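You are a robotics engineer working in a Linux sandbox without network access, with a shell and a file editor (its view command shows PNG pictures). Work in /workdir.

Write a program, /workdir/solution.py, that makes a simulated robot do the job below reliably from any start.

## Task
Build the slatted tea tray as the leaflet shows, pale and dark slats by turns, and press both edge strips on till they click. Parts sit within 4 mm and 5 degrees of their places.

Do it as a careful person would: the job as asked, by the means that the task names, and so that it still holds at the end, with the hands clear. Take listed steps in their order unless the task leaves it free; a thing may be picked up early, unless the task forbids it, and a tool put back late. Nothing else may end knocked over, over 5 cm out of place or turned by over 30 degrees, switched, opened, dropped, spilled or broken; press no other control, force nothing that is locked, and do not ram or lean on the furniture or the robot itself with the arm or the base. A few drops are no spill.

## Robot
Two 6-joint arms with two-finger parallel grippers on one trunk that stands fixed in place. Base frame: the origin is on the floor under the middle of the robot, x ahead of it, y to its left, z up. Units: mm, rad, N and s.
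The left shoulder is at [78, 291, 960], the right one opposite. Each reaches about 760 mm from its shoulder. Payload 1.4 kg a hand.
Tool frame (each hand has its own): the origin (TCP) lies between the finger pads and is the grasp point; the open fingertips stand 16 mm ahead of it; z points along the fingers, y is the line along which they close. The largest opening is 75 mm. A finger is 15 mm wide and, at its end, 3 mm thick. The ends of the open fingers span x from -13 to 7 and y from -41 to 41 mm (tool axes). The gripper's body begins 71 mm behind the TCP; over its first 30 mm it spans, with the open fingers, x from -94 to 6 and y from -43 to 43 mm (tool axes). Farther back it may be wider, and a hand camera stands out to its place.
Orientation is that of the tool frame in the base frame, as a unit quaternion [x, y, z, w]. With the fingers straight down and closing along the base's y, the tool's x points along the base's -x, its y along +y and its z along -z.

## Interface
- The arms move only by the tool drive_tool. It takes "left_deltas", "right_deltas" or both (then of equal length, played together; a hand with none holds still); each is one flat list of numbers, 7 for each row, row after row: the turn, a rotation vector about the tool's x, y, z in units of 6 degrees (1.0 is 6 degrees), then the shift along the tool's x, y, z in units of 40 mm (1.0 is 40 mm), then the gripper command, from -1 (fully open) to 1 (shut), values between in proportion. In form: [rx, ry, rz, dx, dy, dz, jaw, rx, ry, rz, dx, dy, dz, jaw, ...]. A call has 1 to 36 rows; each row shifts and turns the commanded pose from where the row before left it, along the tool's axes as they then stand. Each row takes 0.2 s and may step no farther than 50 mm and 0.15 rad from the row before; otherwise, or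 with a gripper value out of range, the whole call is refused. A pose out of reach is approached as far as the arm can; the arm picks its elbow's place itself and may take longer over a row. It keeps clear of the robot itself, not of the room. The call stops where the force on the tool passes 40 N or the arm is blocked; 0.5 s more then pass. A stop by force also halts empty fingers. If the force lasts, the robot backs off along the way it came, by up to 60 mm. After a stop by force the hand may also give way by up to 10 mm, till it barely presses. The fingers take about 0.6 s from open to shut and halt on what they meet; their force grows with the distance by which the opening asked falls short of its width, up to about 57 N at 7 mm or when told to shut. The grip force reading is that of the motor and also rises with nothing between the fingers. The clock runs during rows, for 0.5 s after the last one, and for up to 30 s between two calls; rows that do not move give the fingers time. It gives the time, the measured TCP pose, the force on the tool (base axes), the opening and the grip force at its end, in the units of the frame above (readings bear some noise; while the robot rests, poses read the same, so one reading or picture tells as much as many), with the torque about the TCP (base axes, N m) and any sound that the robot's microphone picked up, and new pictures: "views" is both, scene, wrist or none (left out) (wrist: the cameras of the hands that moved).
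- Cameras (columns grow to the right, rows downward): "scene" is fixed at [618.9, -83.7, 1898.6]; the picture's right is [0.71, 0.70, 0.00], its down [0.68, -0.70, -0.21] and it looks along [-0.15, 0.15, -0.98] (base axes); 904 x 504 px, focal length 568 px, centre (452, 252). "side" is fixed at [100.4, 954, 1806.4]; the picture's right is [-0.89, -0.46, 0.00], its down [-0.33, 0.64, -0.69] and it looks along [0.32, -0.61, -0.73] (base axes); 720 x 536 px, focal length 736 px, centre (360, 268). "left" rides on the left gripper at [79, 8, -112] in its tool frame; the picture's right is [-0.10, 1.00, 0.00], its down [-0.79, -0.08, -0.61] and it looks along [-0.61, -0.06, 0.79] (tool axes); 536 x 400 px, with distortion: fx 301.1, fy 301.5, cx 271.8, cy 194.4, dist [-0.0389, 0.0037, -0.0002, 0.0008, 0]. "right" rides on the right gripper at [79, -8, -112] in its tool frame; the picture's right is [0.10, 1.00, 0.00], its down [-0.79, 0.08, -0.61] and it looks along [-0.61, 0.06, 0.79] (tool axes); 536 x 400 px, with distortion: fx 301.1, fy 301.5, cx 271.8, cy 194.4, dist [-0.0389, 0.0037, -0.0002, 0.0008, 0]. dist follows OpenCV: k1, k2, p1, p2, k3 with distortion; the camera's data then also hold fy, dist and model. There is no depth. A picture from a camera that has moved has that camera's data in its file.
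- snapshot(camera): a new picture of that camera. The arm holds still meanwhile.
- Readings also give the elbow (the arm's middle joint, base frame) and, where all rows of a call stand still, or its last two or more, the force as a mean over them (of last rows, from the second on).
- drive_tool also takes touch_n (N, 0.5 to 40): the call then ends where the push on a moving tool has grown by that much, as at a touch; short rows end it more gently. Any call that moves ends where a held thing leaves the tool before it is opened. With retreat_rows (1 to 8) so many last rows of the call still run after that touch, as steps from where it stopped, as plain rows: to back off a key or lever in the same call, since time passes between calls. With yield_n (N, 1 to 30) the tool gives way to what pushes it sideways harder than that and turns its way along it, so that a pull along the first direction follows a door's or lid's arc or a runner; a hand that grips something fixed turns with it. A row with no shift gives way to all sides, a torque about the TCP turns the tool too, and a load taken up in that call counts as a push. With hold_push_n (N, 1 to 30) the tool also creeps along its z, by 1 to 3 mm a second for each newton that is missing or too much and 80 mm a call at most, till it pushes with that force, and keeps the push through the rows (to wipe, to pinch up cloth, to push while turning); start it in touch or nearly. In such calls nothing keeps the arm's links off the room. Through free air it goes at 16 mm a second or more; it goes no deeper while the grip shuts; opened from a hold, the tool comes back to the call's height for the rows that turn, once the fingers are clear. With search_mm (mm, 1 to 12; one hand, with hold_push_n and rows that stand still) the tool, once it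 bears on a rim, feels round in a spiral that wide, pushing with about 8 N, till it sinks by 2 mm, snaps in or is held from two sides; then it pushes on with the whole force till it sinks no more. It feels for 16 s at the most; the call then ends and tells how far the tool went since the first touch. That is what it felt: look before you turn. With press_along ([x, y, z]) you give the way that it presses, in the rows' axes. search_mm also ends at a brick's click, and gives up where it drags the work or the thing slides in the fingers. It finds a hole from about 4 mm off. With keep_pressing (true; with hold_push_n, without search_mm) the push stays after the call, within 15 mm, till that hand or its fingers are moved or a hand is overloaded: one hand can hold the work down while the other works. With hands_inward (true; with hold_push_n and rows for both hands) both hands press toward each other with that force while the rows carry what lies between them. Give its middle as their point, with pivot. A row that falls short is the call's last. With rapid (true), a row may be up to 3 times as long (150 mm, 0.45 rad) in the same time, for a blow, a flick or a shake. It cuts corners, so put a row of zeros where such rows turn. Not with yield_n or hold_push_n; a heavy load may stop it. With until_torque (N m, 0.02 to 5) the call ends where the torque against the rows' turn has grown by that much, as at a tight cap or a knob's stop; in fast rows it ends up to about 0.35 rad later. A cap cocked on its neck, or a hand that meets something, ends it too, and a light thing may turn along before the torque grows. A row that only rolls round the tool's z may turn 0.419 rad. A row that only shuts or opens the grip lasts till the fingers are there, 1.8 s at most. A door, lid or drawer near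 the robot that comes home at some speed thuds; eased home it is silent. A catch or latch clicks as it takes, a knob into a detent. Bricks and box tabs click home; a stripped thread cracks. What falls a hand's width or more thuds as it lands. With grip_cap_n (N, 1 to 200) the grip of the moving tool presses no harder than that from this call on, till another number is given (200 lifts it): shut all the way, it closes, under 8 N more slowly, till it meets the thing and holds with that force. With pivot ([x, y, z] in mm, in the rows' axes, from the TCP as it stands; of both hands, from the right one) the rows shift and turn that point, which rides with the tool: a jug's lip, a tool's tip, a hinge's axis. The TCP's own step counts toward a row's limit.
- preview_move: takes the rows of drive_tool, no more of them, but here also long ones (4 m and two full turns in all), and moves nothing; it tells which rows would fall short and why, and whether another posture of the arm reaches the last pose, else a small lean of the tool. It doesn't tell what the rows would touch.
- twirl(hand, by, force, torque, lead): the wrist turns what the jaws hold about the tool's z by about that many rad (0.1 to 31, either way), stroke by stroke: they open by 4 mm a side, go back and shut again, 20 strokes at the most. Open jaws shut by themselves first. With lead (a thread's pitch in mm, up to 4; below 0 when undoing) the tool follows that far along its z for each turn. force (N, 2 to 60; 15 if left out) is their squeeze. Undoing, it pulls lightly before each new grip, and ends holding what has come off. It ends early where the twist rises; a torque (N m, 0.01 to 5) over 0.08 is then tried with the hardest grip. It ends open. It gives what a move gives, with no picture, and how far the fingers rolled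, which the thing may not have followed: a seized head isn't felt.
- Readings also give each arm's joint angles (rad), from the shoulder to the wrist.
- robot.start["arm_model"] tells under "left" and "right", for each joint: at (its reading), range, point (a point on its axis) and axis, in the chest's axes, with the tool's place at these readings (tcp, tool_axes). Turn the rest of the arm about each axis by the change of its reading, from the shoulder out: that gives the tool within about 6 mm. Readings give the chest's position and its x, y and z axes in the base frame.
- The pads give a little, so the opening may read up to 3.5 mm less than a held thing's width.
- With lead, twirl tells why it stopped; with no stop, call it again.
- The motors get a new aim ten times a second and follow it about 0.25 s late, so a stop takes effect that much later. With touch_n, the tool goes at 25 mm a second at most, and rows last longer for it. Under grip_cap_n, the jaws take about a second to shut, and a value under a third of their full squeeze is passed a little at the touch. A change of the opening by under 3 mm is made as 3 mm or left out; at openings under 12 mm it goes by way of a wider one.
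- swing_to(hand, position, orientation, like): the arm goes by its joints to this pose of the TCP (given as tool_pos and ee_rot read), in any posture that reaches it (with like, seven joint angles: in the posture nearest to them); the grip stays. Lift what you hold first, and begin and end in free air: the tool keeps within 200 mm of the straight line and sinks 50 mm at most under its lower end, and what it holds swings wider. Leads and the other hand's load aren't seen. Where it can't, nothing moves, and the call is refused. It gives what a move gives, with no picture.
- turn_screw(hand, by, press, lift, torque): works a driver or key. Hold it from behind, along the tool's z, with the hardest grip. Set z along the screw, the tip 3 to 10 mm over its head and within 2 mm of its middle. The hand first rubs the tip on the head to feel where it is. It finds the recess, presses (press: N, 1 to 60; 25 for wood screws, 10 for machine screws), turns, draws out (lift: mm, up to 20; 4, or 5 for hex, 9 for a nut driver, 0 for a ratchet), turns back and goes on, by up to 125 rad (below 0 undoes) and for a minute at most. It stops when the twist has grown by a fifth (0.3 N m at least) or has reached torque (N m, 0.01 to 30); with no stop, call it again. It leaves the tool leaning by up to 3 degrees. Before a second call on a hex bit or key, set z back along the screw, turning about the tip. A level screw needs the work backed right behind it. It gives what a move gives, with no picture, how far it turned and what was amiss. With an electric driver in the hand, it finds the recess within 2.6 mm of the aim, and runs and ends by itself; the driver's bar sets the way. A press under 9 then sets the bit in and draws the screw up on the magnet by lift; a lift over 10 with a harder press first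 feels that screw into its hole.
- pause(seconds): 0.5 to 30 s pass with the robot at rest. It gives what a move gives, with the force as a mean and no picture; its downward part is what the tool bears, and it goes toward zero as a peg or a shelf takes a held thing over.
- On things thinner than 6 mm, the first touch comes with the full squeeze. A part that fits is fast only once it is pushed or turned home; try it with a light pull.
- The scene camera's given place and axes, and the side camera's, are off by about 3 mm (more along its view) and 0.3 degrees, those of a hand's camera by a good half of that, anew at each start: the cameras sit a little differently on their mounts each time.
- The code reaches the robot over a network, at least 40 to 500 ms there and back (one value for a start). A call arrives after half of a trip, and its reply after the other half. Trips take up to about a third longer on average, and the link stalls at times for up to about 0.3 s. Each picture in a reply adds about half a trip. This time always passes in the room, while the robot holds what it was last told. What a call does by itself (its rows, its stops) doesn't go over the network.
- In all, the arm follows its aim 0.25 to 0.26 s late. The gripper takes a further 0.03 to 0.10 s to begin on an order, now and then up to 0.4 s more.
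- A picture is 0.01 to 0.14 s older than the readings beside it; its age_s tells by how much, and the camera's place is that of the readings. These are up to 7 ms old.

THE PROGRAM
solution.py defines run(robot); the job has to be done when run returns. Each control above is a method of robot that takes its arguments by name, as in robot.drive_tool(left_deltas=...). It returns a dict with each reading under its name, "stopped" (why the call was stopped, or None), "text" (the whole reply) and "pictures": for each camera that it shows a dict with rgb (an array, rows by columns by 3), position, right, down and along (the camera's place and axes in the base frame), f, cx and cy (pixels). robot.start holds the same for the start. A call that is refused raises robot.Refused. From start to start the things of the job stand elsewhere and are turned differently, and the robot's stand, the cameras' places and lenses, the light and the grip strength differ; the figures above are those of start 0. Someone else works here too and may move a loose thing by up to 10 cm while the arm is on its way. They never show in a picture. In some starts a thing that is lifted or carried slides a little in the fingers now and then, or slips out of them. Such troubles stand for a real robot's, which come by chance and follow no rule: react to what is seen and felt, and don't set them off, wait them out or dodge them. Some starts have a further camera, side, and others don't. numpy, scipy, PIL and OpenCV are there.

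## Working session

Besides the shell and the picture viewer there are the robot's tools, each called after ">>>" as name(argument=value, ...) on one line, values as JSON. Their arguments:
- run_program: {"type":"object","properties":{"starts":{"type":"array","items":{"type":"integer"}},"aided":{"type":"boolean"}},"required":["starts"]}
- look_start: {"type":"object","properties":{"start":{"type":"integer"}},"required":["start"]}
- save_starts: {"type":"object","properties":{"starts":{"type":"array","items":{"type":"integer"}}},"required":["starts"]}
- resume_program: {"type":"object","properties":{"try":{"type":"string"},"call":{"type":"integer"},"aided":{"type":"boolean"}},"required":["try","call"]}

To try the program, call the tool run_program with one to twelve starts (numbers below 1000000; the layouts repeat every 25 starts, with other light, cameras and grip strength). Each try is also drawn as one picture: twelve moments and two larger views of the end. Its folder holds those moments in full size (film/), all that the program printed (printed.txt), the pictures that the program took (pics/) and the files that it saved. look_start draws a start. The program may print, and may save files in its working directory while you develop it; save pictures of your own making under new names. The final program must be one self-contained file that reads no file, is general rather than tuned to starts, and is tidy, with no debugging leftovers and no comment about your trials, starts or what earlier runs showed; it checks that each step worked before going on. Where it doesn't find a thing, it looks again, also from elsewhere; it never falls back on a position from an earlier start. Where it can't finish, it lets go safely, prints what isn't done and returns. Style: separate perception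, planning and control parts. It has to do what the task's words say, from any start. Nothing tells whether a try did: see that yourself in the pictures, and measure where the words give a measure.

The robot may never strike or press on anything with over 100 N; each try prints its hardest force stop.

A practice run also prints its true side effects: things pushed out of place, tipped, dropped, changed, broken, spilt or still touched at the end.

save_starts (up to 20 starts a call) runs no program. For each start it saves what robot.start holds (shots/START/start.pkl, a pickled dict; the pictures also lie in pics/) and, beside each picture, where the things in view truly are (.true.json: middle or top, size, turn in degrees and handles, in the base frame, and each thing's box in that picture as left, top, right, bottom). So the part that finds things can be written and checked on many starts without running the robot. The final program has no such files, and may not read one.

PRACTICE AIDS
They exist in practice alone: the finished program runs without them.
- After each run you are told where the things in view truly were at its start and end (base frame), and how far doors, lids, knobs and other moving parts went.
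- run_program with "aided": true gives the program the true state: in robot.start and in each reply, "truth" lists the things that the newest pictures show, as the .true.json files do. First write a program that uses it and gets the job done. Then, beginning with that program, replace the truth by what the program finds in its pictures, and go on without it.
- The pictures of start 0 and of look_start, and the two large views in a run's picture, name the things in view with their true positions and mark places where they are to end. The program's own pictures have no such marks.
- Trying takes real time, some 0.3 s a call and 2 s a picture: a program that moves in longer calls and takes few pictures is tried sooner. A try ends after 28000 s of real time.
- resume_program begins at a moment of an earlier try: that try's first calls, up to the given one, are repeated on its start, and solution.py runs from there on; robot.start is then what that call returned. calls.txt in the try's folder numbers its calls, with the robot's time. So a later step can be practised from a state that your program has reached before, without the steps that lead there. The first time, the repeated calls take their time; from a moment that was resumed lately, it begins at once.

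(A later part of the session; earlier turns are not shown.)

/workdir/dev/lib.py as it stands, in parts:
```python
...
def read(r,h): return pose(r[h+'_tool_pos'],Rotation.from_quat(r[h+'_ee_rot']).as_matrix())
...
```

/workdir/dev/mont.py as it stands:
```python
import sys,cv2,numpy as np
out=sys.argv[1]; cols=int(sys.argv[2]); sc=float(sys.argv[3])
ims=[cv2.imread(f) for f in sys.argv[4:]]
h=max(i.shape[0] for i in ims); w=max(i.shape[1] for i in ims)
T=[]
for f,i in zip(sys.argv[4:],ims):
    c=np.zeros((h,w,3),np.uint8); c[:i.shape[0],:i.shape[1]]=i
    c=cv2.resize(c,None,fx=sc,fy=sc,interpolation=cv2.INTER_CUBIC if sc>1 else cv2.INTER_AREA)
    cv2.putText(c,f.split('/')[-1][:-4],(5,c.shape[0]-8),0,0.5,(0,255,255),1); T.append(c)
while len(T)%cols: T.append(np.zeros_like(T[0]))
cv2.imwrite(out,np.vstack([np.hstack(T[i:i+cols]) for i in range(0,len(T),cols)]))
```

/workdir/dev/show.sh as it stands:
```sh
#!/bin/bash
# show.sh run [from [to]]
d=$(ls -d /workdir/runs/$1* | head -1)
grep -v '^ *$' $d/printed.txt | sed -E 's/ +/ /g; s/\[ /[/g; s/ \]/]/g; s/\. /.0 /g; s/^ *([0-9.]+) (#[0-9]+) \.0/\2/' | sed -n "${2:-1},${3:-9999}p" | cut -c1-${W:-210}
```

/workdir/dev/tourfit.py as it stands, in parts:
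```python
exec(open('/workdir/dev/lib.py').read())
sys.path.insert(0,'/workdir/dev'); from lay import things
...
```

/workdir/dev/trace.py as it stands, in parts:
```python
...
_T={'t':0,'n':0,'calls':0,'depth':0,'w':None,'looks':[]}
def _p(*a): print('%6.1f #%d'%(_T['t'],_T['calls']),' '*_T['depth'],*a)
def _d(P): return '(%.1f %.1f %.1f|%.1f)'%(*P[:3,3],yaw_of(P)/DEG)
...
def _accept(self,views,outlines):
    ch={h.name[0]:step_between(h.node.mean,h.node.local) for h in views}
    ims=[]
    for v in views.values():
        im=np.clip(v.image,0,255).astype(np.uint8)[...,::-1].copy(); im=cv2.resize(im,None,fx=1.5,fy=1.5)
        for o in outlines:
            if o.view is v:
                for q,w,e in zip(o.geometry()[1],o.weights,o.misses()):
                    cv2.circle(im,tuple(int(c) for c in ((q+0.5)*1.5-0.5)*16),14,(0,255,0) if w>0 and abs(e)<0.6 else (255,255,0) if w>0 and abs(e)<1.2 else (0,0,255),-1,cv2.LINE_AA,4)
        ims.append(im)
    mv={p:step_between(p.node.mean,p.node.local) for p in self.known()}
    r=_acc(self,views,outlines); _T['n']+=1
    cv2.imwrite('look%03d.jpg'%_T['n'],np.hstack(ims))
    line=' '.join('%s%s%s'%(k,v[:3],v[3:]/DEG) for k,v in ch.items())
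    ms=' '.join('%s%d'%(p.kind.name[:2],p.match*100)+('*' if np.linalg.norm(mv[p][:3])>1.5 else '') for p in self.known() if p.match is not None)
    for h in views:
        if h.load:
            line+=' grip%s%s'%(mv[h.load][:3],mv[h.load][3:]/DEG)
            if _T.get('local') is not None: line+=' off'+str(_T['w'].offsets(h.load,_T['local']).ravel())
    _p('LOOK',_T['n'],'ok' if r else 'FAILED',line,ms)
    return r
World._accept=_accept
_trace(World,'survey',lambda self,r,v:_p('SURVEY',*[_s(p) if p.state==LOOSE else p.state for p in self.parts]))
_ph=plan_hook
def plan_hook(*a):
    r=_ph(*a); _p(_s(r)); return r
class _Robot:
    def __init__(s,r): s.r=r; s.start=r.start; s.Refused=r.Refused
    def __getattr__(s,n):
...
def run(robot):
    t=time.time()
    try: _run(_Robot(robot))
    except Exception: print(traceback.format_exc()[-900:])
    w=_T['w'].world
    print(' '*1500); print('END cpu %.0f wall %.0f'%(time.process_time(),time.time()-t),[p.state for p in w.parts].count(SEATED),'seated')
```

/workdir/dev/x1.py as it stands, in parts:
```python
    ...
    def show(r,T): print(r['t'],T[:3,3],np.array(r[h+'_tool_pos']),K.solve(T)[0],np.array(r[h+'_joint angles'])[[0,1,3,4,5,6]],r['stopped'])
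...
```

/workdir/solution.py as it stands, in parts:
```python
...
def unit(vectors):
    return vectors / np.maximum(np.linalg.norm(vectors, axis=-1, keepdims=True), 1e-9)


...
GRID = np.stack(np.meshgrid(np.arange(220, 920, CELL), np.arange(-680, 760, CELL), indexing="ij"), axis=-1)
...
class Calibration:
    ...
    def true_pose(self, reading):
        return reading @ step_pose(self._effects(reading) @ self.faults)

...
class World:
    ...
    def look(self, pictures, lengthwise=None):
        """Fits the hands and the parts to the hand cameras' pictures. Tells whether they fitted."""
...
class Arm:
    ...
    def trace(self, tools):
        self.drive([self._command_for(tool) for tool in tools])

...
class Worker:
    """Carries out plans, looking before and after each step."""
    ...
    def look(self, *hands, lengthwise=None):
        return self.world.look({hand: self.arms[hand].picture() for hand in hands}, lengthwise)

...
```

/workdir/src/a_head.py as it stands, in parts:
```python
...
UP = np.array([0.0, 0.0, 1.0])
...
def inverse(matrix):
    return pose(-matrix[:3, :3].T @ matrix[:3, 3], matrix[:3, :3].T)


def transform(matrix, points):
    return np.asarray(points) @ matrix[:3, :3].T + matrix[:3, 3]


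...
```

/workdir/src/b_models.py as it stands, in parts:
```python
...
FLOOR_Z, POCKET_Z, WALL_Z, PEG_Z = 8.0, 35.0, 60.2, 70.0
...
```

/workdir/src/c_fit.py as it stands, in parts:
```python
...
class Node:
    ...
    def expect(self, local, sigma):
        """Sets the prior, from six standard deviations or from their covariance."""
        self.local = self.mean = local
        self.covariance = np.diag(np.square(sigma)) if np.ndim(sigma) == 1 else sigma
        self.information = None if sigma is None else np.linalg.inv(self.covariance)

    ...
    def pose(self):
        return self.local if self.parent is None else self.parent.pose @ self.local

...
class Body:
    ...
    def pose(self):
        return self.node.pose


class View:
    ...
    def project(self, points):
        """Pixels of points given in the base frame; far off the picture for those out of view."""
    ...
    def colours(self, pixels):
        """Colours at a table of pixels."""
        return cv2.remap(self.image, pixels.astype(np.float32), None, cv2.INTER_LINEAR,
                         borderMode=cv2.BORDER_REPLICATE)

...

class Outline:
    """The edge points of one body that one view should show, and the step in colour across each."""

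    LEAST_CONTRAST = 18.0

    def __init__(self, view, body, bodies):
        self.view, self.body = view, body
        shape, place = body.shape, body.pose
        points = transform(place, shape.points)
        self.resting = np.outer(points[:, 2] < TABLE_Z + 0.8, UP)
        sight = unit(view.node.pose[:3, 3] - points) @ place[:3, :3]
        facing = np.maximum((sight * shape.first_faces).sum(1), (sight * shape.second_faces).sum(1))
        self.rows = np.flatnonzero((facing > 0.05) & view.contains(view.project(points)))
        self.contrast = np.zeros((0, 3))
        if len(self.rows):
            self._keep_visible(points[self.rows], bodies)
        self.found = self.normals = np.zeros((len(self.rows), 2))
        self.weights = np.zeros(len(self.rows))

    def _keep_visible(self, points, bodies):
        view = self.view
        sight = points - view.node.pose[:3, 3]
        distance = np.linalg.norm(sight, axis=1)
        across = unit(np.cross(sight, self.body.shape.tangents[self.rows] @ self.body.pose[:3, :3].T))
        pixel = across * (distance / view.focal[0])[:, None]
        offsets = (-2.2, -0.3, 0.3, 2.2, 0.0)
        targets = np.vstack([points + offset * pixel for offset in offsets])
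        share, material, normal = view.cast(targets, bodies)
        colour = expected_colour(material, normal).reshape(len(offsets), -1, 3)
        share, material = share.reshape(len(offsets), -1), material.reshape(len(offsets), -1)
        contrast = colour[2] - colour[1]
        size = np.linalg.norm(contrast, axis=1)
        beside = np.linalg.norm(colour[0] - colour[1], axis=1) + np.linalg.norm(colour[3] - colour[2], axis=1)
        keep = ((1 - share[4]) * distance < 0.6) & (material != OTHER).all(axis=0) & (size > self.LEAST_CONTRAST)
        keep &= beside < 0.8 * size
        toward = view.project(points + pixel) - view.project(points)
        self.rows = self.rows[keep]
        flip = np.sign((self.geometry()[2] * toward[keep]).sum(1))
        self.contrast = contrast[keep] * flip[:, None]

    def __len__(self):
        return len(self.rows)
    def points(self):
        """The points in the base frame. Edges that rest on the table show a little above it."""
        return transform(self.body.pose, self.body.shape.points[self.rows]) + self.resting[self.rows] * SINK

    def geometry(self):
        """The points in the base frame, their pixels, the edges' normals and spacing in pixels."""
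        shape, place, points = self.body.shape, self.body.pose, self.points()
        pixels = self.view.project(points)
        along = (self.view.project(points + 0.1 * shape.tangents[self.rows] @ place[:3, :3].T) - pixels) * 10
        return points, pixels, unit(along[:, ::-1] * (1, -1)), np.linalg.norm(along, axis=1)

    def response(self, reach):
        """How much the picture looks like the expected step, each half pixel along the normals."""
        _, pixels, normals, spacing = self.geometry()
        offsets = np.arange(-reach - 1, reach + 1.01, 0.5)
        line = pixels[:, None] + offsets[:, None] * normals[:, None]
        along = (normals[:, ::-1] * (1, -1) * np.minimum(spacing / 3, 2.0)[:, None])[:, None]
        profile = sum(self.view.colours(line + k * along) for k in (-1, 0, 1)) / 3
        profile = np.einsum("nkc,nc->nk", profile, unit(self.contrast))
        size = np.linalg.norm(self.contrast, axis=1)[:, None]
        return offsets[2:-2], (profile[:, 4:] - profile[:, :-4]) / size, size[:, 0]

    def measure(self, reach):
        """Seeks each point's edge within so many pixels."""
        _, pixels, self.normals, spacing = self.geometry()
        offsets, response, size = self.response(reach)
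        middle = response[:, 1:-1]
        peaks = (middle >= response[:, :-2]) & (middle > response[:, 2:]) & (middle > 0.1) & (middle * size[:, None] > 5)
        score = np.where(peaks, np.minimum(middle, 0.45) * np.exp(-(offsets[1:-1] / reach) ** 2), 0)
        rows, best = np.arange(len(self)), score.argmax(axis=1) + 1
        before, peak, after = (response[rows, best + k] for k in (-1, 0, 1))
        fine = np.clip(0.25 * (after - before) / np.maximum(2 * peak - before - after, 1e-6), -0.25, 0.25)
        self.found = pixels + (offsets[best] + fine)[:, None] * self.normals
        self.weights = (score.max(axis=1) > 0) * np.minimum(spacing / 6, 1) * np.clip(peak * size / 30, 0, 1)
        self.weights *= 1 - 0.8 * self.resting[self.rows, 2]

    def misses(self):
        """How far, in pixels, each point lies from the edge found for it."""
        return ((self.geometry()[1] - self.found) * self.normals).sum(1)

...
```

```bash
cd /workdir && cat > /tmp/ed.py <<'E'
def sub(f,a,b,n=1):
    f='/workdir/'+f
    s=open(f).read(); assert s.count(a)>=1,(f,a); open(f,'w').write(s.replace(a,b) if n==0 else s.replace(a,b,n))
def between(f,a,b,new):
    "replace from start of a up to (not including) b"
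    f='/workdir/'+f
    s=open(f).read(); i=s.index(a); j=len(s) if b is None else s.index(b,i+1); open(f,'w').write(s[:i]+new+s[j:])
E
cp /tmp/ed.py dev/ed.py; cat dev/lib.py dev/build.py; cat > dev/state.py <<'E'
def dump_world(w):
    nodes=[None,w.frame.node]+[h.node for h in w.hands]
    return dict(parts=[(p.state,p.node.local,p.sigma,nodes.index(p.node.parent),p.place) for p in w.parts],
      hands=[(h.calibration.faults.copy(),h.calibration.covariance.copy(),h.calibration.play,h.calibration.reading,h.opening,w.parts.index(h.load) if h.load else None,h.camera.local) for h in w.hands],
      cams={k:(n.local,n.mean,n.covariance) for k,n in w.cameras.items()},
      masks=[None if m is None else np.packbits(m) for m in (w.table,w.foreign,w.ground)])
def load_world(w,d):
    nodes=[None,w.frame.node]+[h.node for h in w.hands]
    for p,(st,loc,sg,par,pl) in zip(w.parts,d['parts']):
        p.state,p.sigma,p.node.parent,p.place=st,sg,nodes[par],pl; p.node.expect(loc,sg)
    for h,(f,c,pl,r,o,l,cam) in zip(w.hands,d['hands']):
        k=h.calibration; k.faults,k.covariance,k.play,k.reading=f.copy(),c.copy(),pl,r; h.opening=o; h.load=None if l is None else w.parts[l]
        h.node.local=k.true_pose(r); h.camera.local=cam
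    for k,(l,m,c) in d['cams'].items(): w.cameras[k].local=l
    w.table,w.foreign,w.ground=[None if m is None else np.unpackbits(m)[:GRID.shape[0]*GRID.shape[1]].reshape(GRID.shape[:2])>0 for m in d['masks']]
def overlay(views,outlines,scale=1.5):
    ims=[]
    for v in views.values():
        im=np.clip(v.image,0,255).astype(np.uint8)[...,::-1].copy(); im=cv2.resize(im,None,fx=scale,fy=scale)
        for o in outlines:
            if o.view is v:
                for q,w,e in zip(o.geometry()[1],o.weights,o.misses()):
                    cv2.circle(im,tuple(int(c) for c in ((q+0.5)*scale-0.5)*16),14,(0,255,0) if w>0 and abs(e)<0.6 else (255,255,0) if w>0 and abs(e)<1.2 else (0,0,255),-1,cv2.LINE_AA,4)
        ims.append(im)
    return np.hstack(ims)
E
python3 - <<'E'
import sys; sys.path.insert(0,'/workdir/dev')
from ed import *
between('dev/trace.py','    ims=[]\n','    mv={p',"    im=overlay(views,outlines)\n")
sub('dev/trace.py',"np.hstack(ims))","im)")
sub('dev/trace.py',"World._accept=_accept\n","""World._accept=_accept
_lk=World.look
def _look(self,pictures,lengthwise=None):
    _T['looks'].append((dump_world(self),{h.name:dict(p,rgb=int(p['rgb'].sum())) for h,p in pictures.items()},self.parts.index(lengthwise) if lengthwise else None))
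    return _lk(self,pictures,lengthwise)
World.look=_look
""")
sub('dev/trace.py',"    w=_T['w'].world\n","    w=_T['w'].world\n    pickle.dump((robot.start,_T['looks'],dump_world(w)),open('looks.pkl','wb'))\n")
sub('dev/trace.py',"print(' '*1500); ","print('_'*1500); ")
sub('src/c_fit.py','''class Outline:
''','''def hue(colours):
    """Two colour ratios, which shade leaves as they are."""
    return -np.diff(np.log(colours + 4), axis=-1)


class Outline:
''')
sub('src/c_fit.py','''    LEAST_CONTRAST = 18.0
''','''    LEAST_CONTRAST = 18.0
    CLEAR_HUE_STEP = 0.25
''')
sub('src/c_fit.py','''        self.contrast = np.zeros((0, 3))
''','''        self.contrast, self.hue_step = np.zeros((0, 3)), np.zeros((0, 2))
''')
sub('src/c_fit.py','''        self.contrast = contrast[keep] * flip[:, None]
''','''        self.contrast = contrast[keep] * flip[:, None]
        self.hue_step = (hue(colour[2]) - hue(colour[1]))[keep] * flip[:, None]
''')
between('src/c_fit.py','    def response(self','    def measure','''    def response(self, reach):
        """How much the picture looks like the expected step, each half pixel along the normals.

        Shadows may turn a step in brightness round, so between unlike hues it is the hue that tells.
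        """
        _, pixels, normals, spacing = self.geometry()
        offsets = np.arange(-reach - 1.5, reach + 1.51, 0.5)
        line = pixels[:, None] + offsets[:, None] * normals[:, None]
        along = (normals[:, ::-1] * (1, -1) * np.minimum(spacing / 3, 2.0)[:, None])[:, None]
        profile = sum(self.view.colours(line + k * along) for k in (-1, 0, 1)) / 3
        steps, hues = profile[:, 5:-1] - profile[:, 1:-5], hue(profile)
        size, hue_size = (np.linalg.norm(step, axis=1)[:, None] for step in (self.contrast, self.hue_step))
        agreement = np.einsum("nkc,nc->nk", hues[:, 6:] - hues[:, :-6], self.hue_step) / np.maximum(hue_size, 0.1) ** 2
        by_hue = hue_size > self.CLEAR_HUE_STEP
        strength = np.where(by_hue, np.linalg.norm(steps, axis=2) * np.clip(2.5 * agreement - 0.25, -1, 1),
                            np.einsum("nkc,nc->nk", steps, unit(self.contrast)))
        size = np.where(by_hue, np.minimum(size, 60), size)
        return offsets[3:-3], strength / size, size[:, 0]

''')
E
cat > dev/replay.py <<'E'
# replay.py run [look numbers...]: re-fits recorded looks with the present code; overlays in /tmp/rp/
import sys,glob,pickle,os
src=''.join(open(f).read() for f in sorted(glob.glob('/workdir/src/[a-z]_*.py')))+open('/workdir/dev/state.py').read()+open('/workdir/dev/trace.py').read()
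exec(compile(src,'sol','exec'))
class Rec:
    def __init__(s,run):
        s.dir=glob.glob('/workdir/runs/%s*'%run)[0]
        s.start,s.looks,s.end=pickle.load(open(s.dir+'/looks.pkl','rb')); s.pics=None
        s.worker=Worker(type('R',(),{'start':s.start})); s.w=s.worker.world
    def load(s,n):
        if s.pics is None:
            s.pics={}
            for f in glob.glob(s.dir+'/pics/*.png'):
                s.pics[int(cv2.imread(f).sum())]=f
        d,pics,lw=s.looks[n-1]; w=s.w; load_world(w,d)
        return {h:dict(pics[h.name],rgb=cv2.imread(s.pics[pics[h.name]['rgb']])[...,::-1].copy()) for h in w.hands if h.name in pics},None if lw is None else w.parts[lw]
if __name__=='__main__':
    r=Rec(sys.argv[1]); os.makedirs('/tmp/rp',exist_ok=True); os.chdir('/tmp/rp')
    for n in map(int,sys.argv[2:]) if sys.argv[2:] else range(1,len(r.looks)+1):
        _T['n']=n-1; r.w.look(*r.load(n))
E
cat > b <<'E'
#!/bin/bash
cd /workdir; python3 dev/build.py dev/state.py dev/trace.py $@; python3 -m pyflakes solution.py 2>/dev/null | grep -v redefin | head
E
chmod +x b; mv b dev/b; dev/b
```

```text
import glob,pickle,time,json,sys
exec(''.join(open(f).read() for f in sorted(glob.glob('/workdir/src/[a-z]_*.py'))))
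np.set_printoptions(precision=2, suppress=True, linewidth=200)
def read(r,h): return pose(r[h+'_tool_pos'],Rotation.from_quat(r[h+'_ee_rot']).as_matrix())
def draw(view,outlines,S=2,mask=False,bodies=()):
    im=cv2.resize(np.clip(view.image,0,255).astype(np.uint8)[...,::-1],None,fx=S,fy=S,interpolation=cv2.INTER_CUBIC)
    for o in outlines:
        if o.view is not view: continue
        px=o.geometry()[1]; m=o.misses()
        for p,w,e in zip(px,o.weights,m):
            c=(0,255,0) if w>0 and abs(e)<0.6 else (255,255,0) if w>0 and abs(e)<1.2 else (0,0,255)
            cv2.circle(im,tuple(int(v) for v in ((p+0.5)*S-0.5)*16),16,c,-1,cv2.LINE_AA,4)
    if mask:
        H,W=view.image.shape[:2]; u,v=np.meshgrid(np.arange(W),np.arange(H))
        K=np.array([[view.focal[0],0,view.centre[0]],[0,view.focal[1],view.centre[1]],[0,0,1]])
        xy=cv2.undistortPoints(np.stack([u,v],-1).reshape(-1,1,2).astype(np.float32),K,view.lens).reshape(-1,2)
        _,m,_=view.cast(transform(view.node.pose,np.c_[xy,np.ones(len(xy))]*100),bodies)
        m=cv2.resize((m==ROBOT).reshape(H,W).astype(np.uint8),None,fx=S,fy=S,interpolation=cv2.INTER_NEAREST)
        cv2.drawContours(im,cv2.findContours(m,cv2.RETR_LIST,cv2.CHAIN_APPROX_NONE)[0],-1,(255,0,255),1)
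    return im
def grid(ims,cols,name):
    h=max(i.shape[0] for i in ims); w=max(i.shape[1] for i in ims)
    ims=[cv2.copyMakeBorder(i,0,h-i.shape[0],0,w-i.shape[1],0) for i in ims]
    while len(ims)%cols: ims.append(np.zeros_like(ims[0]))
    cv2.imwrite(name,np.vstack([np.hstack(ims[i:i+cols]) for i in range(0,len(ims),cols)]))
import sys,glob
src=''.join(open(f).read() for f in sorted(glob.glob('/workdir/src/[a-z]_*.py')))
for extra in sys.argv[1:]: src+='\n\n'+open(extra).read()
open('/workdir/solution.py','w').write(src); compile(src,'solution.py','exec'); print(len(src.split('\n')),'lines')
1966 lines
```

>>> run_program(starts=[8])

```text
start 8: the program ran to its end; ended at 185 s after 89 calls; force stops 0; side effects: tt pan is still touched; picture: runs/011_start8/film.png
truly, at the start (base frame, mm): tea tray frame middle [564.0, 32.0, 775.0], turned -102.0 degrees; drip pan middle [549.0, 410.0, 751.0], turned -2.0 degrees; notched bearer middle [465.0, 301.0, 750.0], turned -6.0 degrees; notched bearer middle [484.0, 233.0, 750.0], turned -2.0 degrees; pale slat middle [337.0, -197.0, 746.0], turned -91.0 degrees; dark slat middle [563.0, -244.0, 746.0], turned -89.0 degrees; pale slat middle [404.0, -196.0, 746.0], turned -95.0 degrees; dark slat middle [611.0, -239.0, 746.0], turned -88.0 degrees; pale slat middle [455.0, -242.0, 746.0], turned -92.0 degrees; dark slat middle [712.0, -255.0, 746.0], turned 13.0 degrees; pale slat middle [502.0, -221.0, 746.0], turned -91.0 degrees; edge strip middle [360.0, 44.0, 746.0], turned -90.0 degrees; edge strip middle [411.0, 45.0, 746.0], turned -90.0 degrees
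truly, at the end (base frame, mm): tea tray frame middle [458.0, 34.0, 775.0], turned -89.0 degrees; drip pan middle [457.0, 32.0, 813.0], turned -89.0 degrees; notched bearer middle [465.0, 301.0, 750.0], turned -6.0 degrees; notched bearer middle [484.0, 233.0, 750.0], turned -2.0 degrees; pale slat middle [337.0, -197.0, 746.0], turned -91.0 degrees; dark slat middle [563.0, -244.0, 746.0], turned -89.0 degrees; pale slat middle [404.0, -196.0, 746.0], turned -95.0 degrees; dark slat middle [611.0, -239.0, 746.0], turned -88.0 degrees; pale slat middle [455.0, -242.0, 746.0], turned -92.0 degrees; dark slat middle [712.0, -255.0, 746.0], turned 13.0 degrees; pale slat middle [502.0, -221.0, 746.0], turned -91.0 degrees; edge strip middle [312.0, 30.0, 746.0], turned -90.0 degrees; edge strip middle [312.0, 28.0, 758.0], turned -90.0 degrees; leaflet middle [820.0, 125.0, 873.0], turned -86.0 degrees
0 da100 da98 da100
 183.9 #89   MISHAP the frame is not where it was
n(_Robot(robot))
         ~~~~^^^^^^^^^^^^^^^
  File "solution.py", line 1854, in run
    Job(robot).do()
    ~~~~~~~~~~~~~^^
  File "solution.py", line 1848, in do
    self.advance(kind)
    ~~~~~~~~~~~~^^^^^^
  File "solution.py", line 1837, in advance
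    self.worker.carry_out(transfer)
    ~~~~~~~~~~~~~~~~~~~~~^^^^^^^^^^
  File "solution.py", line 1902, in g
    try: r=f(self,*a,**k)
           ~^^^^^^^^^^^^^
  File "solution.py", line 1650, in carry_out
    self.seat(hand, transfer)
    ~~~~~~~~~^^^^^^^^^^^^^^^^
  File "solution.py", line 1665, in seat
    self._line_up(hand, local, entry + 4)
    ~~~~~~~~~~~~~^^^^^^^^^^^^^^^^^^^^^^^^
  File "solution.py", line 1701, in _line_up
    self._look_at_load(hand)
    ~~~~~~~~~~~~~~~~~~^^^^^^
  File "solution.py", line 1682, in _look_at_load
    raise Mishap("the frame is not where it was")
<run_path>.Mishap: the frame is not where it was

____________________________________________________________________________________________________________________________________________________________________________________________________________________________________________________________________________________________________________________________________________________________________________________________________________________________________________________________________________________________________________________________________________________________________________________________________________________________________________________________________________________________________________________________________________________________________________________________________________________________________________________________________________________________________________________________________________________________________________________________________________________________________________________________________________________________________________________________________________________________________________________________________________________________________________________________________________________________________________________________________________________________________________________________________________________________________________________________________________________________________________________________________________________________
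END cpu 17 wall 151 0 seated
```

```bash
cd /workdir && dev/show.sh 011 | sed -n '22,200p' | grep -v '^_' | awk '/LOOK/{print;next} NR>36{print}' | head -70; python3 - <<'E'
import sys; sys.path.insert(0,'/workdir/dev')
from ed import *
sub('dev/trace.py',"def _p(*a): print('%6.1f #%d'%(_T['t'],_T['calls']),' '*_T['depth'],*a)","_L=open('trace.txt','w') if __name__!='__main__' and 'Rec' not in globals() and os.environ.get('OFFLINE') is None else None\ndef _p(*a): print('%6.1f #%d'%(_T['t'],_T['calls']),' '*_T['depth'],*a,file=_L,flush=True)")
sub('dev/trace.py',"print('_'*1500); ","")
sub('dev/trace.py',"except Exception: print(traceback.format_exc()[-900:])","except Exception as e: _p(traceback.format_exc()); print('EXC',repr(e))")
sub('dev/show.sh',"$d/printed.txt","$(ls $d/trace.txt 2>/dev/null || echo $d/printed.txt)")
sub('dev/replay.py',"import sys,glob,pickle,os\n","import sys,glob,pickle,os\nos.environ['OFFLINE']='1'\n")
E
ls runs/011_start8/look*.jpg | tail -4 | xargs python3 dev/mont.py /tmp/m.jpg 1 0.75
```

```text
 79.4 #23 LOOK 7 ok l[1.8 -0.1 1.3][0.3 -0.2 0.1] fr64 ed77 ed100 pa100 pa100 da100 da100 da100
 83.0 #26 LOOK 8 ok l[0.6 0.3 0.2][0.1 -0.1 0.2] fr57 ed68 ed100 pa100 pa100 da97
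 93.0 #33 LOOK 9 ok l[-0.1 -0.9 -0.6][0.0 0.1 0.1] grip[0.1 -2.4 -0.2][0.5 0.2 -0.] fr63 ed100 ed100* pa100 pa100 pa100 da100 da100
 102.0 #39 LOOK 10 ok l[-0.2 -0.5 -0.4][0.1 -0.0 0.2] fr63 ed100 ed98* pa100 pa100 pa100 da100 da98
 105.7 #42 LOOK 11 ok l[-0.7 0.1 1.5][-0.0 -0.1 -0.] fr82 ed96 ed97 pa100 pa100 pa100 da100
 109.4 #45 LOOK 12 ok l[-0.2 0.5 -0.2][0.0 -0.1 0.1] fr67 ed95 ed98 pa100
 118.7 #51 LOOK 13 ok l[0.2 0.2 -0.2][-0.0 0.1 -0.] grip[0.1 -2.4 -0.1][0.4 -0.0 -0.1] fr61 ed97* pa100 pa100 pa100 da100 da98
 127.4 #57 LOOK 14 ok l[-0.0 -0.4 -0.1][0.1 -0.1 0.2] fr66 ed98* pa100 pa100 pa98 da100 da100
 131.6 #60 LOOK 15 ok l[-1.2 -0.7 0.7][-0.1 0.0 -0.] fr96 ed97 ed96 pa95 pa100 da99 da96
#65 l [377.3 30.5 793.2] e [37.1 2.9 8.1] [-0.5 -6.7 2.5] F [5.2 4.0 1.6] o19.9 
#66 l [376.9 30.4 792.9] e [42.1 2.2 10.5] [-0.6 -7.9 3.2] F [4.7 4.6 2.8] o19.9 
#67 l [376.6 30.3 792.8] e [46.8 1.3 12.8] [-0.9 -9.0 3.8] F [7.1 3.7 4.] o19.9 
#68 l [379.8 30.0 793.9] e [3.6 0.2 1.] [-0.1 -0.6 0.4] F [5.5 -3.6 -0.1] o19.9 
#69 l [379.3 30.5 793.7] e [3.2 0.7 0.8] [0.0 -0.5 0.3] F [1.6 -1.2 -0.1] o35.8 
#70 l [377.9 32.7 839.6] e [-1.2 2.1 -3.4] [0.5 0.4 0.2] F [0.8 0.4 -1.1] o35.8 
 151.8 #72 LOOK 16 ok l[-0.4 0.8 1.5][-0.1 0.0 -0.1] fr94 ed100 ed53 pa100 pa96 da98 da100 da98
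 151.8 #72 carry_out drip pan(553.7 408.9 740.0|-1.8) left off0 p10 open28 ->(461.3 32.4 748.0|-88.7) pl0 c0.0/0.0
#73 l [552.7 406.3 846.8] e [1.4 -1.2 2.8] [0.2 -0.1 -0.4] F [-3.4 -1.9 -0.6] o27.9 
 158.1 #74 LOOK 17 ok l[1.3 -0.4 -0.2][0.4 -0.3 -0.] dr100 be94 be92
#75 l [553.8 408.5 798.3] e [1.6 -0.0 5.3] [-0.1 -0.5 0.] F [0.0 0.0 0.9] o27.9 
 161.0 #76 LOOK 18 ok l[-0.3 0.2 -0.1][0.1 -0.0 -0.1] dr100 be94 be89
#77 l [552.8 408.8 793.4] e [2.0 -0.1 4.8] [-0.1 -0.7 -0.1] F [0.7 1.7 1.6] o27.9 
#78 l [553.4 409.2 763.8] e [2.6 0.3 4.2] [-0.0 -0.6 -0.1] F [0.3 -0.4 1.5] o27.9 
#79 l [553.5 409.8 763.8] e [2.7 0.8 4.2] [0.2 -0.6 -0.] F [-3.6 -2.6 -0.1] o11.3 
#80 l [460.8 36.6 843.9] e [-1.2 2.5 -6.] [0.5 0.5 0.3] F [3.6 -1.8 -1.] o11.3 
#81 r [308.4 -215.4 930.5] e [0.6 -1.3 0.5] [-0.1 0.3 -0.4] F [0.4 -0.9 1.4] o75.0 
 178.8 #84 LOOK 19 ok l[0.1 -0.0 1.1][-0.2 0.0 -0.1] r[0.8 0.3 -0.6][0.4 -0.1 0.] grip[-0.6 -2.7 -0.5][-0.0 -0.0 0.1] fr56 dr87* ed92 pa94 pa98 pa100 pa100 da98 da98 da99
#85 l [462.1 34.5 828.7] e [-1.4 1.9 0.1] [0.2 0.5 0.4] F [0.2 1.0 -0.4] o11.3 [-0.9 -2.6 56.8 -0.9 -1.7 55.9]
#86 l [463.9 33.4 826.3] e [-1.2 1.3 -2.2] [0.3 0.5 0.2] F [2.6 -2.6 -0.6] o11.3 [0.2 0.0 54.4 0.2 -0.3 53.5]
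 183.9 #89 LOOK 20 ok l[-1.2 -0.9 -0.2][-0.1 0.1 0.] r[-0.1 -0.1 -0.1][-0.0 -0.1 0.] grip[1.6 -1.0 1.6][-0.3 -0.0 -0.1] off[3.6 -1.8 56.5 3.6 -2.9 55.2] fr43 dr91* ed92 pa93 pa100 pa100 pa100 da100 da98 da100
 183.9 #89 MISHAP the frame is not where it was
n(_Robot(robot))
 ~~~~^^^^^^^^^^^^^^^
 File "solution.py", line 1854, in run
 Job(robot).do()
 ~~~~~~~~~~~~~^^
 File "solution.py", line 1848, in do
 self.advance(kind)
 ~~~~~~~~~~~~^^^^^^
 File "solution.py", line 1837, in advance
 self.worker.carry_out(transfer)
 ~~~~~~~~~~~~~~~~~~~~~^^^^^^^^^^
 File "solution.py", line 1902, in g
 try: r=f(self,*a,**k)
 ~^^^^^^^^^^^^^
 File "solution.py", line 1650, in carry_out
 self.seat(hand, transfer)
 ~~~~~~~~~^^^^^^^^^^^^^^^^
 File "solution.py", line 1665, in seat
 self._line_up(hand, local, entry + 4)
 ~~~~~~~~~~~~~^^^^^^^^^^^^^^^^^^^^^^^^
 File "solution.py", line 1701, in _line_up
 self._look_at_load(hand)
 ~~~~~~~~~~~~~~~~~~^^^^^^
 File "solution.py", line 1682, in _look_at_load
 raise Mishap("the frame is not where it was")
<run_path>.Mishap: the frame is not where it was
END cpu 17 wall 151 0 seated
```

View /tmp/m.jpg

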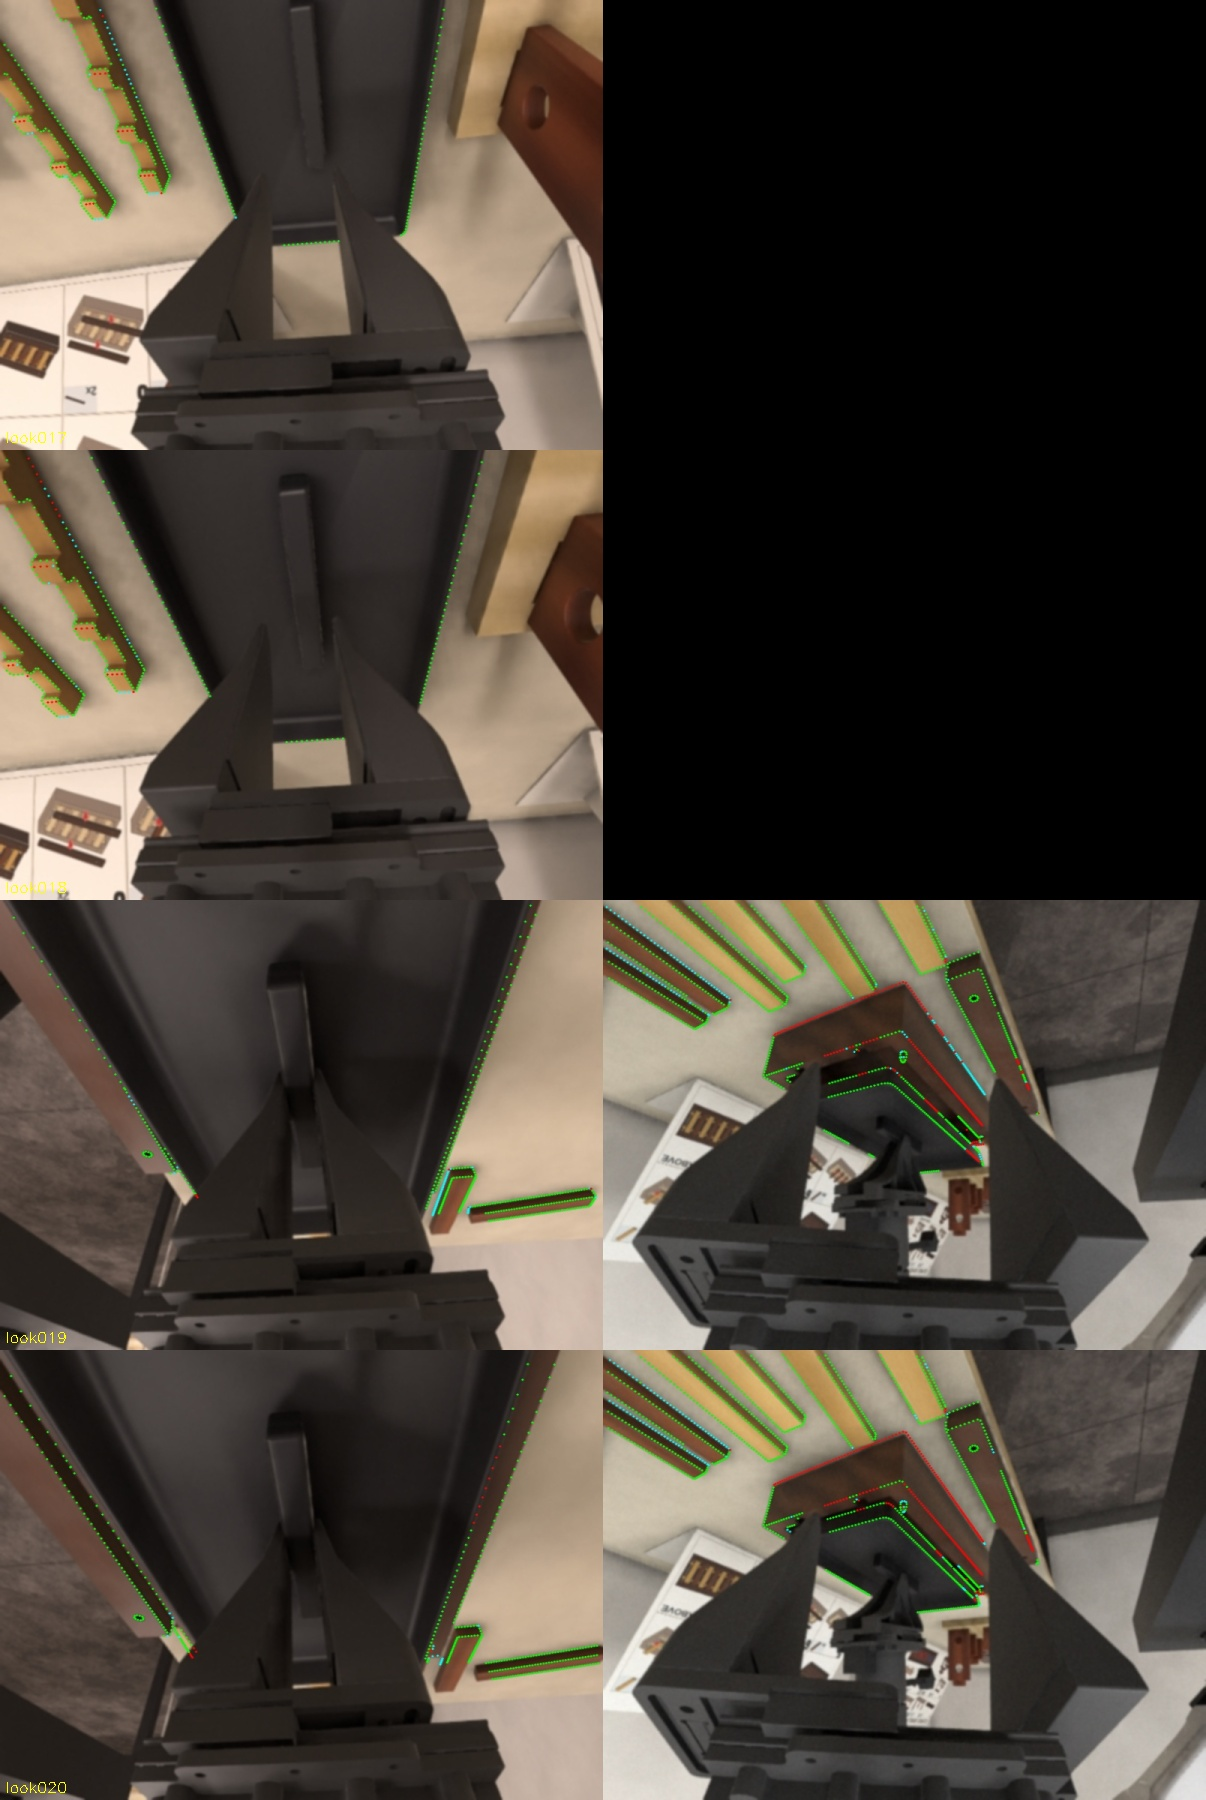

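```bash
cd /workdir && python3 - <<'E'
import os; os.environ['OFFLINE']='1'
import sys; sys.argv=['x']
exec(open('dev/replay.py').read().split("if __name__")[0])
r=Rec('011'); pics,lw=r.load(20); w=r.w
keep={}
def acc(self,views,outlines): keep.update(v=views,o=outlines); return True
World._accept=acc
w.look(pics,lw)
h=w.hands[1]; v=keep['v'][h]
S=4
raw=cv2.resize(pics[h]['rgb'][...,::-1],None,fx=S,fy=S,interpolation=cv2.INTER_CUBIC)
ov=overlay({h:v},keep['o'],S)
c=(slice(55*S,240*S),slice(130*S,400*S))
g=lambda im:(255*(im/255.)**0.6).astype(np.uint8)
cv2.imwrite('/tmp/m.jpg',np.vstack([g(raw[c]),g(ov[c])]))
E
```

```text
(no output)
```

View /tmp/m.jpg

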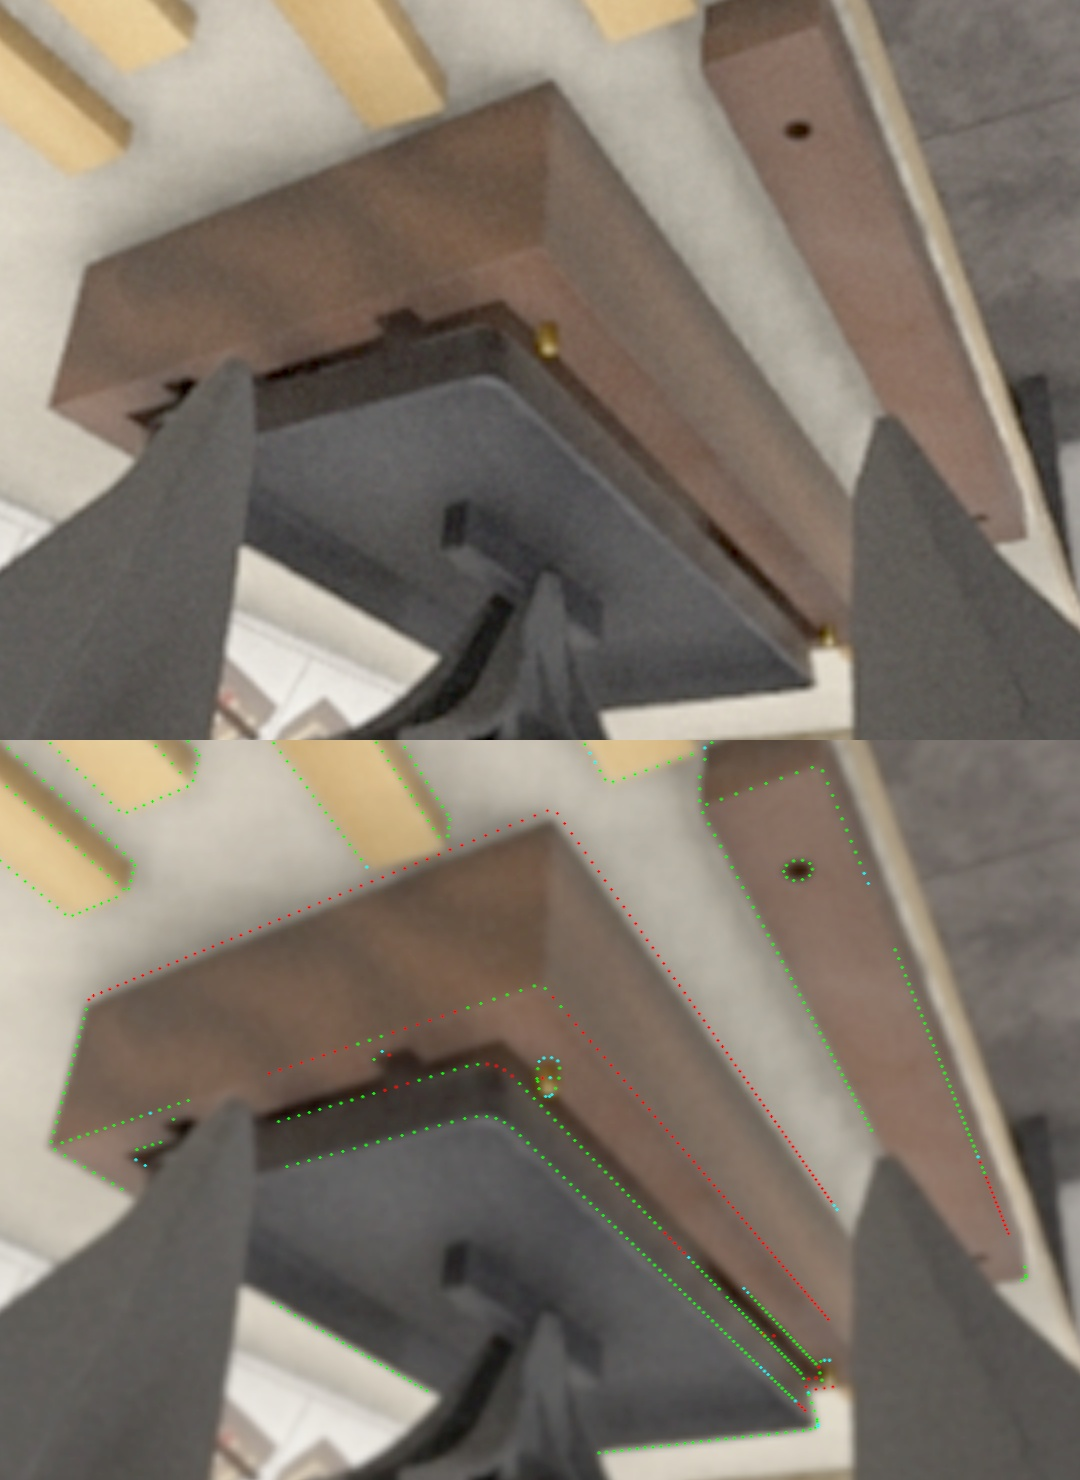

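```bash
cd /workdir && dev/show.sh 011 | grep -A8 pull_frame | head -9; cat > /tmp/res.py <<'E'
import os; os.environ['OFFLINE']='1'
import sys
exec(open('/workdir/dev/replay.py').read().split("if __name__")[0])
r=Rec(sys.argv[1]); w=r.w
keep={}
def acc(self,views,outlines): keep.update(v=views,o=outlines); return True
World._accept=acc
for n in range(1,len(r.looks)+1):
    w.look(*r.load(n))
    for o in keep['o']:
        if o.body is not w.frame: continue
        o.measure(5); P=o.body.shape.points[o.rows]; T=unit(o.body.shape.tangents[o.rows]); m=o.misses()
        pts=o.points(); dz=((o.view.project(pts+UP)-o.view.project(pts))*o.normals).sum(1)
        line=''
        for name,sel in (('botL',(P[:,2]<1)&(abs(T[:,0])>.9)),('botE',(P[:,2]<1)&(abs(T[:,1])>.9)),('topL',(abs(P[:,2]-WALL_Z)<.1)&(abs(P[:,1])>90)),('topE',(abs(P[:,2]-WALL_Z)<.1)&(abs(P[:,0])>149))):
            s=sel&(o.weights>0)
            if s.sum()>6: line+=' %s n%d px%.1f dz%.1f'%(name,s.sum(),np.median(-m[s]*np.sign(dz[s])),np.median(-m[s]/dz[s]))
        print(n,transform(inverse(w.frame.pose),o.view.node.pose[:3,3]).round(),line)
E
python3 /tmp/res.py 011
```

```text
 127.4 #57 pull_frame (452.4 31.2 740.0|90.0)
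#58 l [488.5 45.7 844.6] e [0.1 -0.6 1.5] [-0.0 -0.4 0.3] F [-2.5 1.3 -0.7] o40.2 
 131.6 #60 LOOK 15 ok l[-1.2 -0.7 0.7][-0.1 0.0 -0.] fr96 ed97 ed96 pa95 pa100 da99 da96
#61 l [489.1 46.1 794.] e [0.6 -0.7 3.7] [0.2 -0.4 0.3] F [-2.4 1.5 -0.9] o40.2 
#62 l [490.2 46.1 792.3] e [1.7 -0.7 2.] [-0.1 -0.3 0.2] F [-3.2 1.1 0.7] o19.9 
#63 l [400.4 36.9 793.2] e [28.4 5.1 2.1] [-0.2 -4.8 0.9] F [9.2 -0.6 0.5] o19.9 
#64 l [377.5 30.6 793.3] e [31.7 3.5 5.4] [-0.4 -5.6 1.8] F [4.2 4.5 -0.3] o19.9 
#65 l [377.3 30.5 793.2] e [37.1 2.9 8.1] [-0.5 -6.7 2.5] F [5.2 4.0 1.6] o19.9 
#66 l [376.9 30.4 792.9] e [42.1 2.2 10.5] [-0.6 -7.9 3.2] F [4.7 4.6 2.8] o19.9 
1 [135. 282. 298.]  botL n57 px1.7 dz3.7 topL n77 px0.0 dz0.0 topE n33 px0.2 dz1.4
2 [293. 215. 236.]  botL n75 px1.3 dz3.6 botE n8 px1.3 dz2.2 topL n58 px-0.2 dz-0.4 topE n62 px0.0 dz0.1
3 [236. 244. 268.]  topL n34 px0.0 dz0.0 topE n43 px0.4 dz0.9
4 [-235.  208.  300.]  botL n40 px1.0 dz3.3 botE n35 px0.7 dz2.7 topL n38 px0.2 dz0.3 topE n8 px-0.1 dz-0.1
5 [-360.   78.  239.]  botE n46 px2.0 dz3.0 topL n91 px-0.0 dz-0.0 topE n38 px0.0 dz0.0
6 [-311.  129.  269.]  botE n28 px1.2 dz2.4 topL n28 px-0.0 dz-0.0 topE n36 px-0.1 dz-0.1
7 [ 73. 216. 200.]  botL n43 px2.1 dz3.1 topL n36 px-0.1 dz-0.1 topE n21 px-0.1 dz-0.1
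8 [ 74. 212. 140.]  botL n31 px3.0 dz2.6 topL n17 px-0.2 dz-0.1 topE n9 px-0.0 dz-0.0
9 [ 51. 259. 204.]  botL n40 px2.3 dz2.7 topL n26 px-0.1 dz-0.1 topE n19 px-0.1 dz-0.1
10 [ 50. 257. 197.]  botL n39 px2.3 dz2.6 topL n25 px-0.2 dz-0.1 topE n19 px0.0 dz0.0
11 [ 81. 166. 199.]  botL n30 px1.2 dz2.5 topL n31 px0.0 dz0.0 topE n13 px0.1 dz0.1
12 [ 83. 165. 141.]  botL n26 px2.0 dz2.3 topL n20 px0.1 dz0.0 topE n17 px-0.0 dz-0.0
13 [ 48. 259. 202.]  botL n39 px2.2 dz2.5 topL n25 px-0.1 dz-0.1 topE n21 px-0.1 dz-0.1
14 [ 50. 259. 198.]  botL n38 px2.2 dz2.5 topL n25 px-0.1 dz-0.1 topE n17 px-0.1 dz-0.1
15 [ 94.  76. 201.]  topL n74 px0.1 dz0.2 topE n21 px0.0 dz0.0
16 [ 98.  77. 196.]  topL n73 px0.0 dz0.1 topE n21 px0.2 dz0.2
19 [ 99.  -6. 201.]  topL n51 px-0.0 dz-0.0
19 [-351.  221.  254.]  botL n62 px1.1 dz3.3 botE n46 px1.7 dz3.1 topL n22 px0.2 dz0.3 topE n26 px0.1 dz0.1
20 [ 96. -10. 184.]  topL n40 px-0.1 dz-0.1
20 [-351.  221.  253.]  botL n62 px1.5 dz4.6 botE n46 px1.8 dz3.5 topL n21 px3.7 dz6.6 topE n27 px0.2 dz0.2
```

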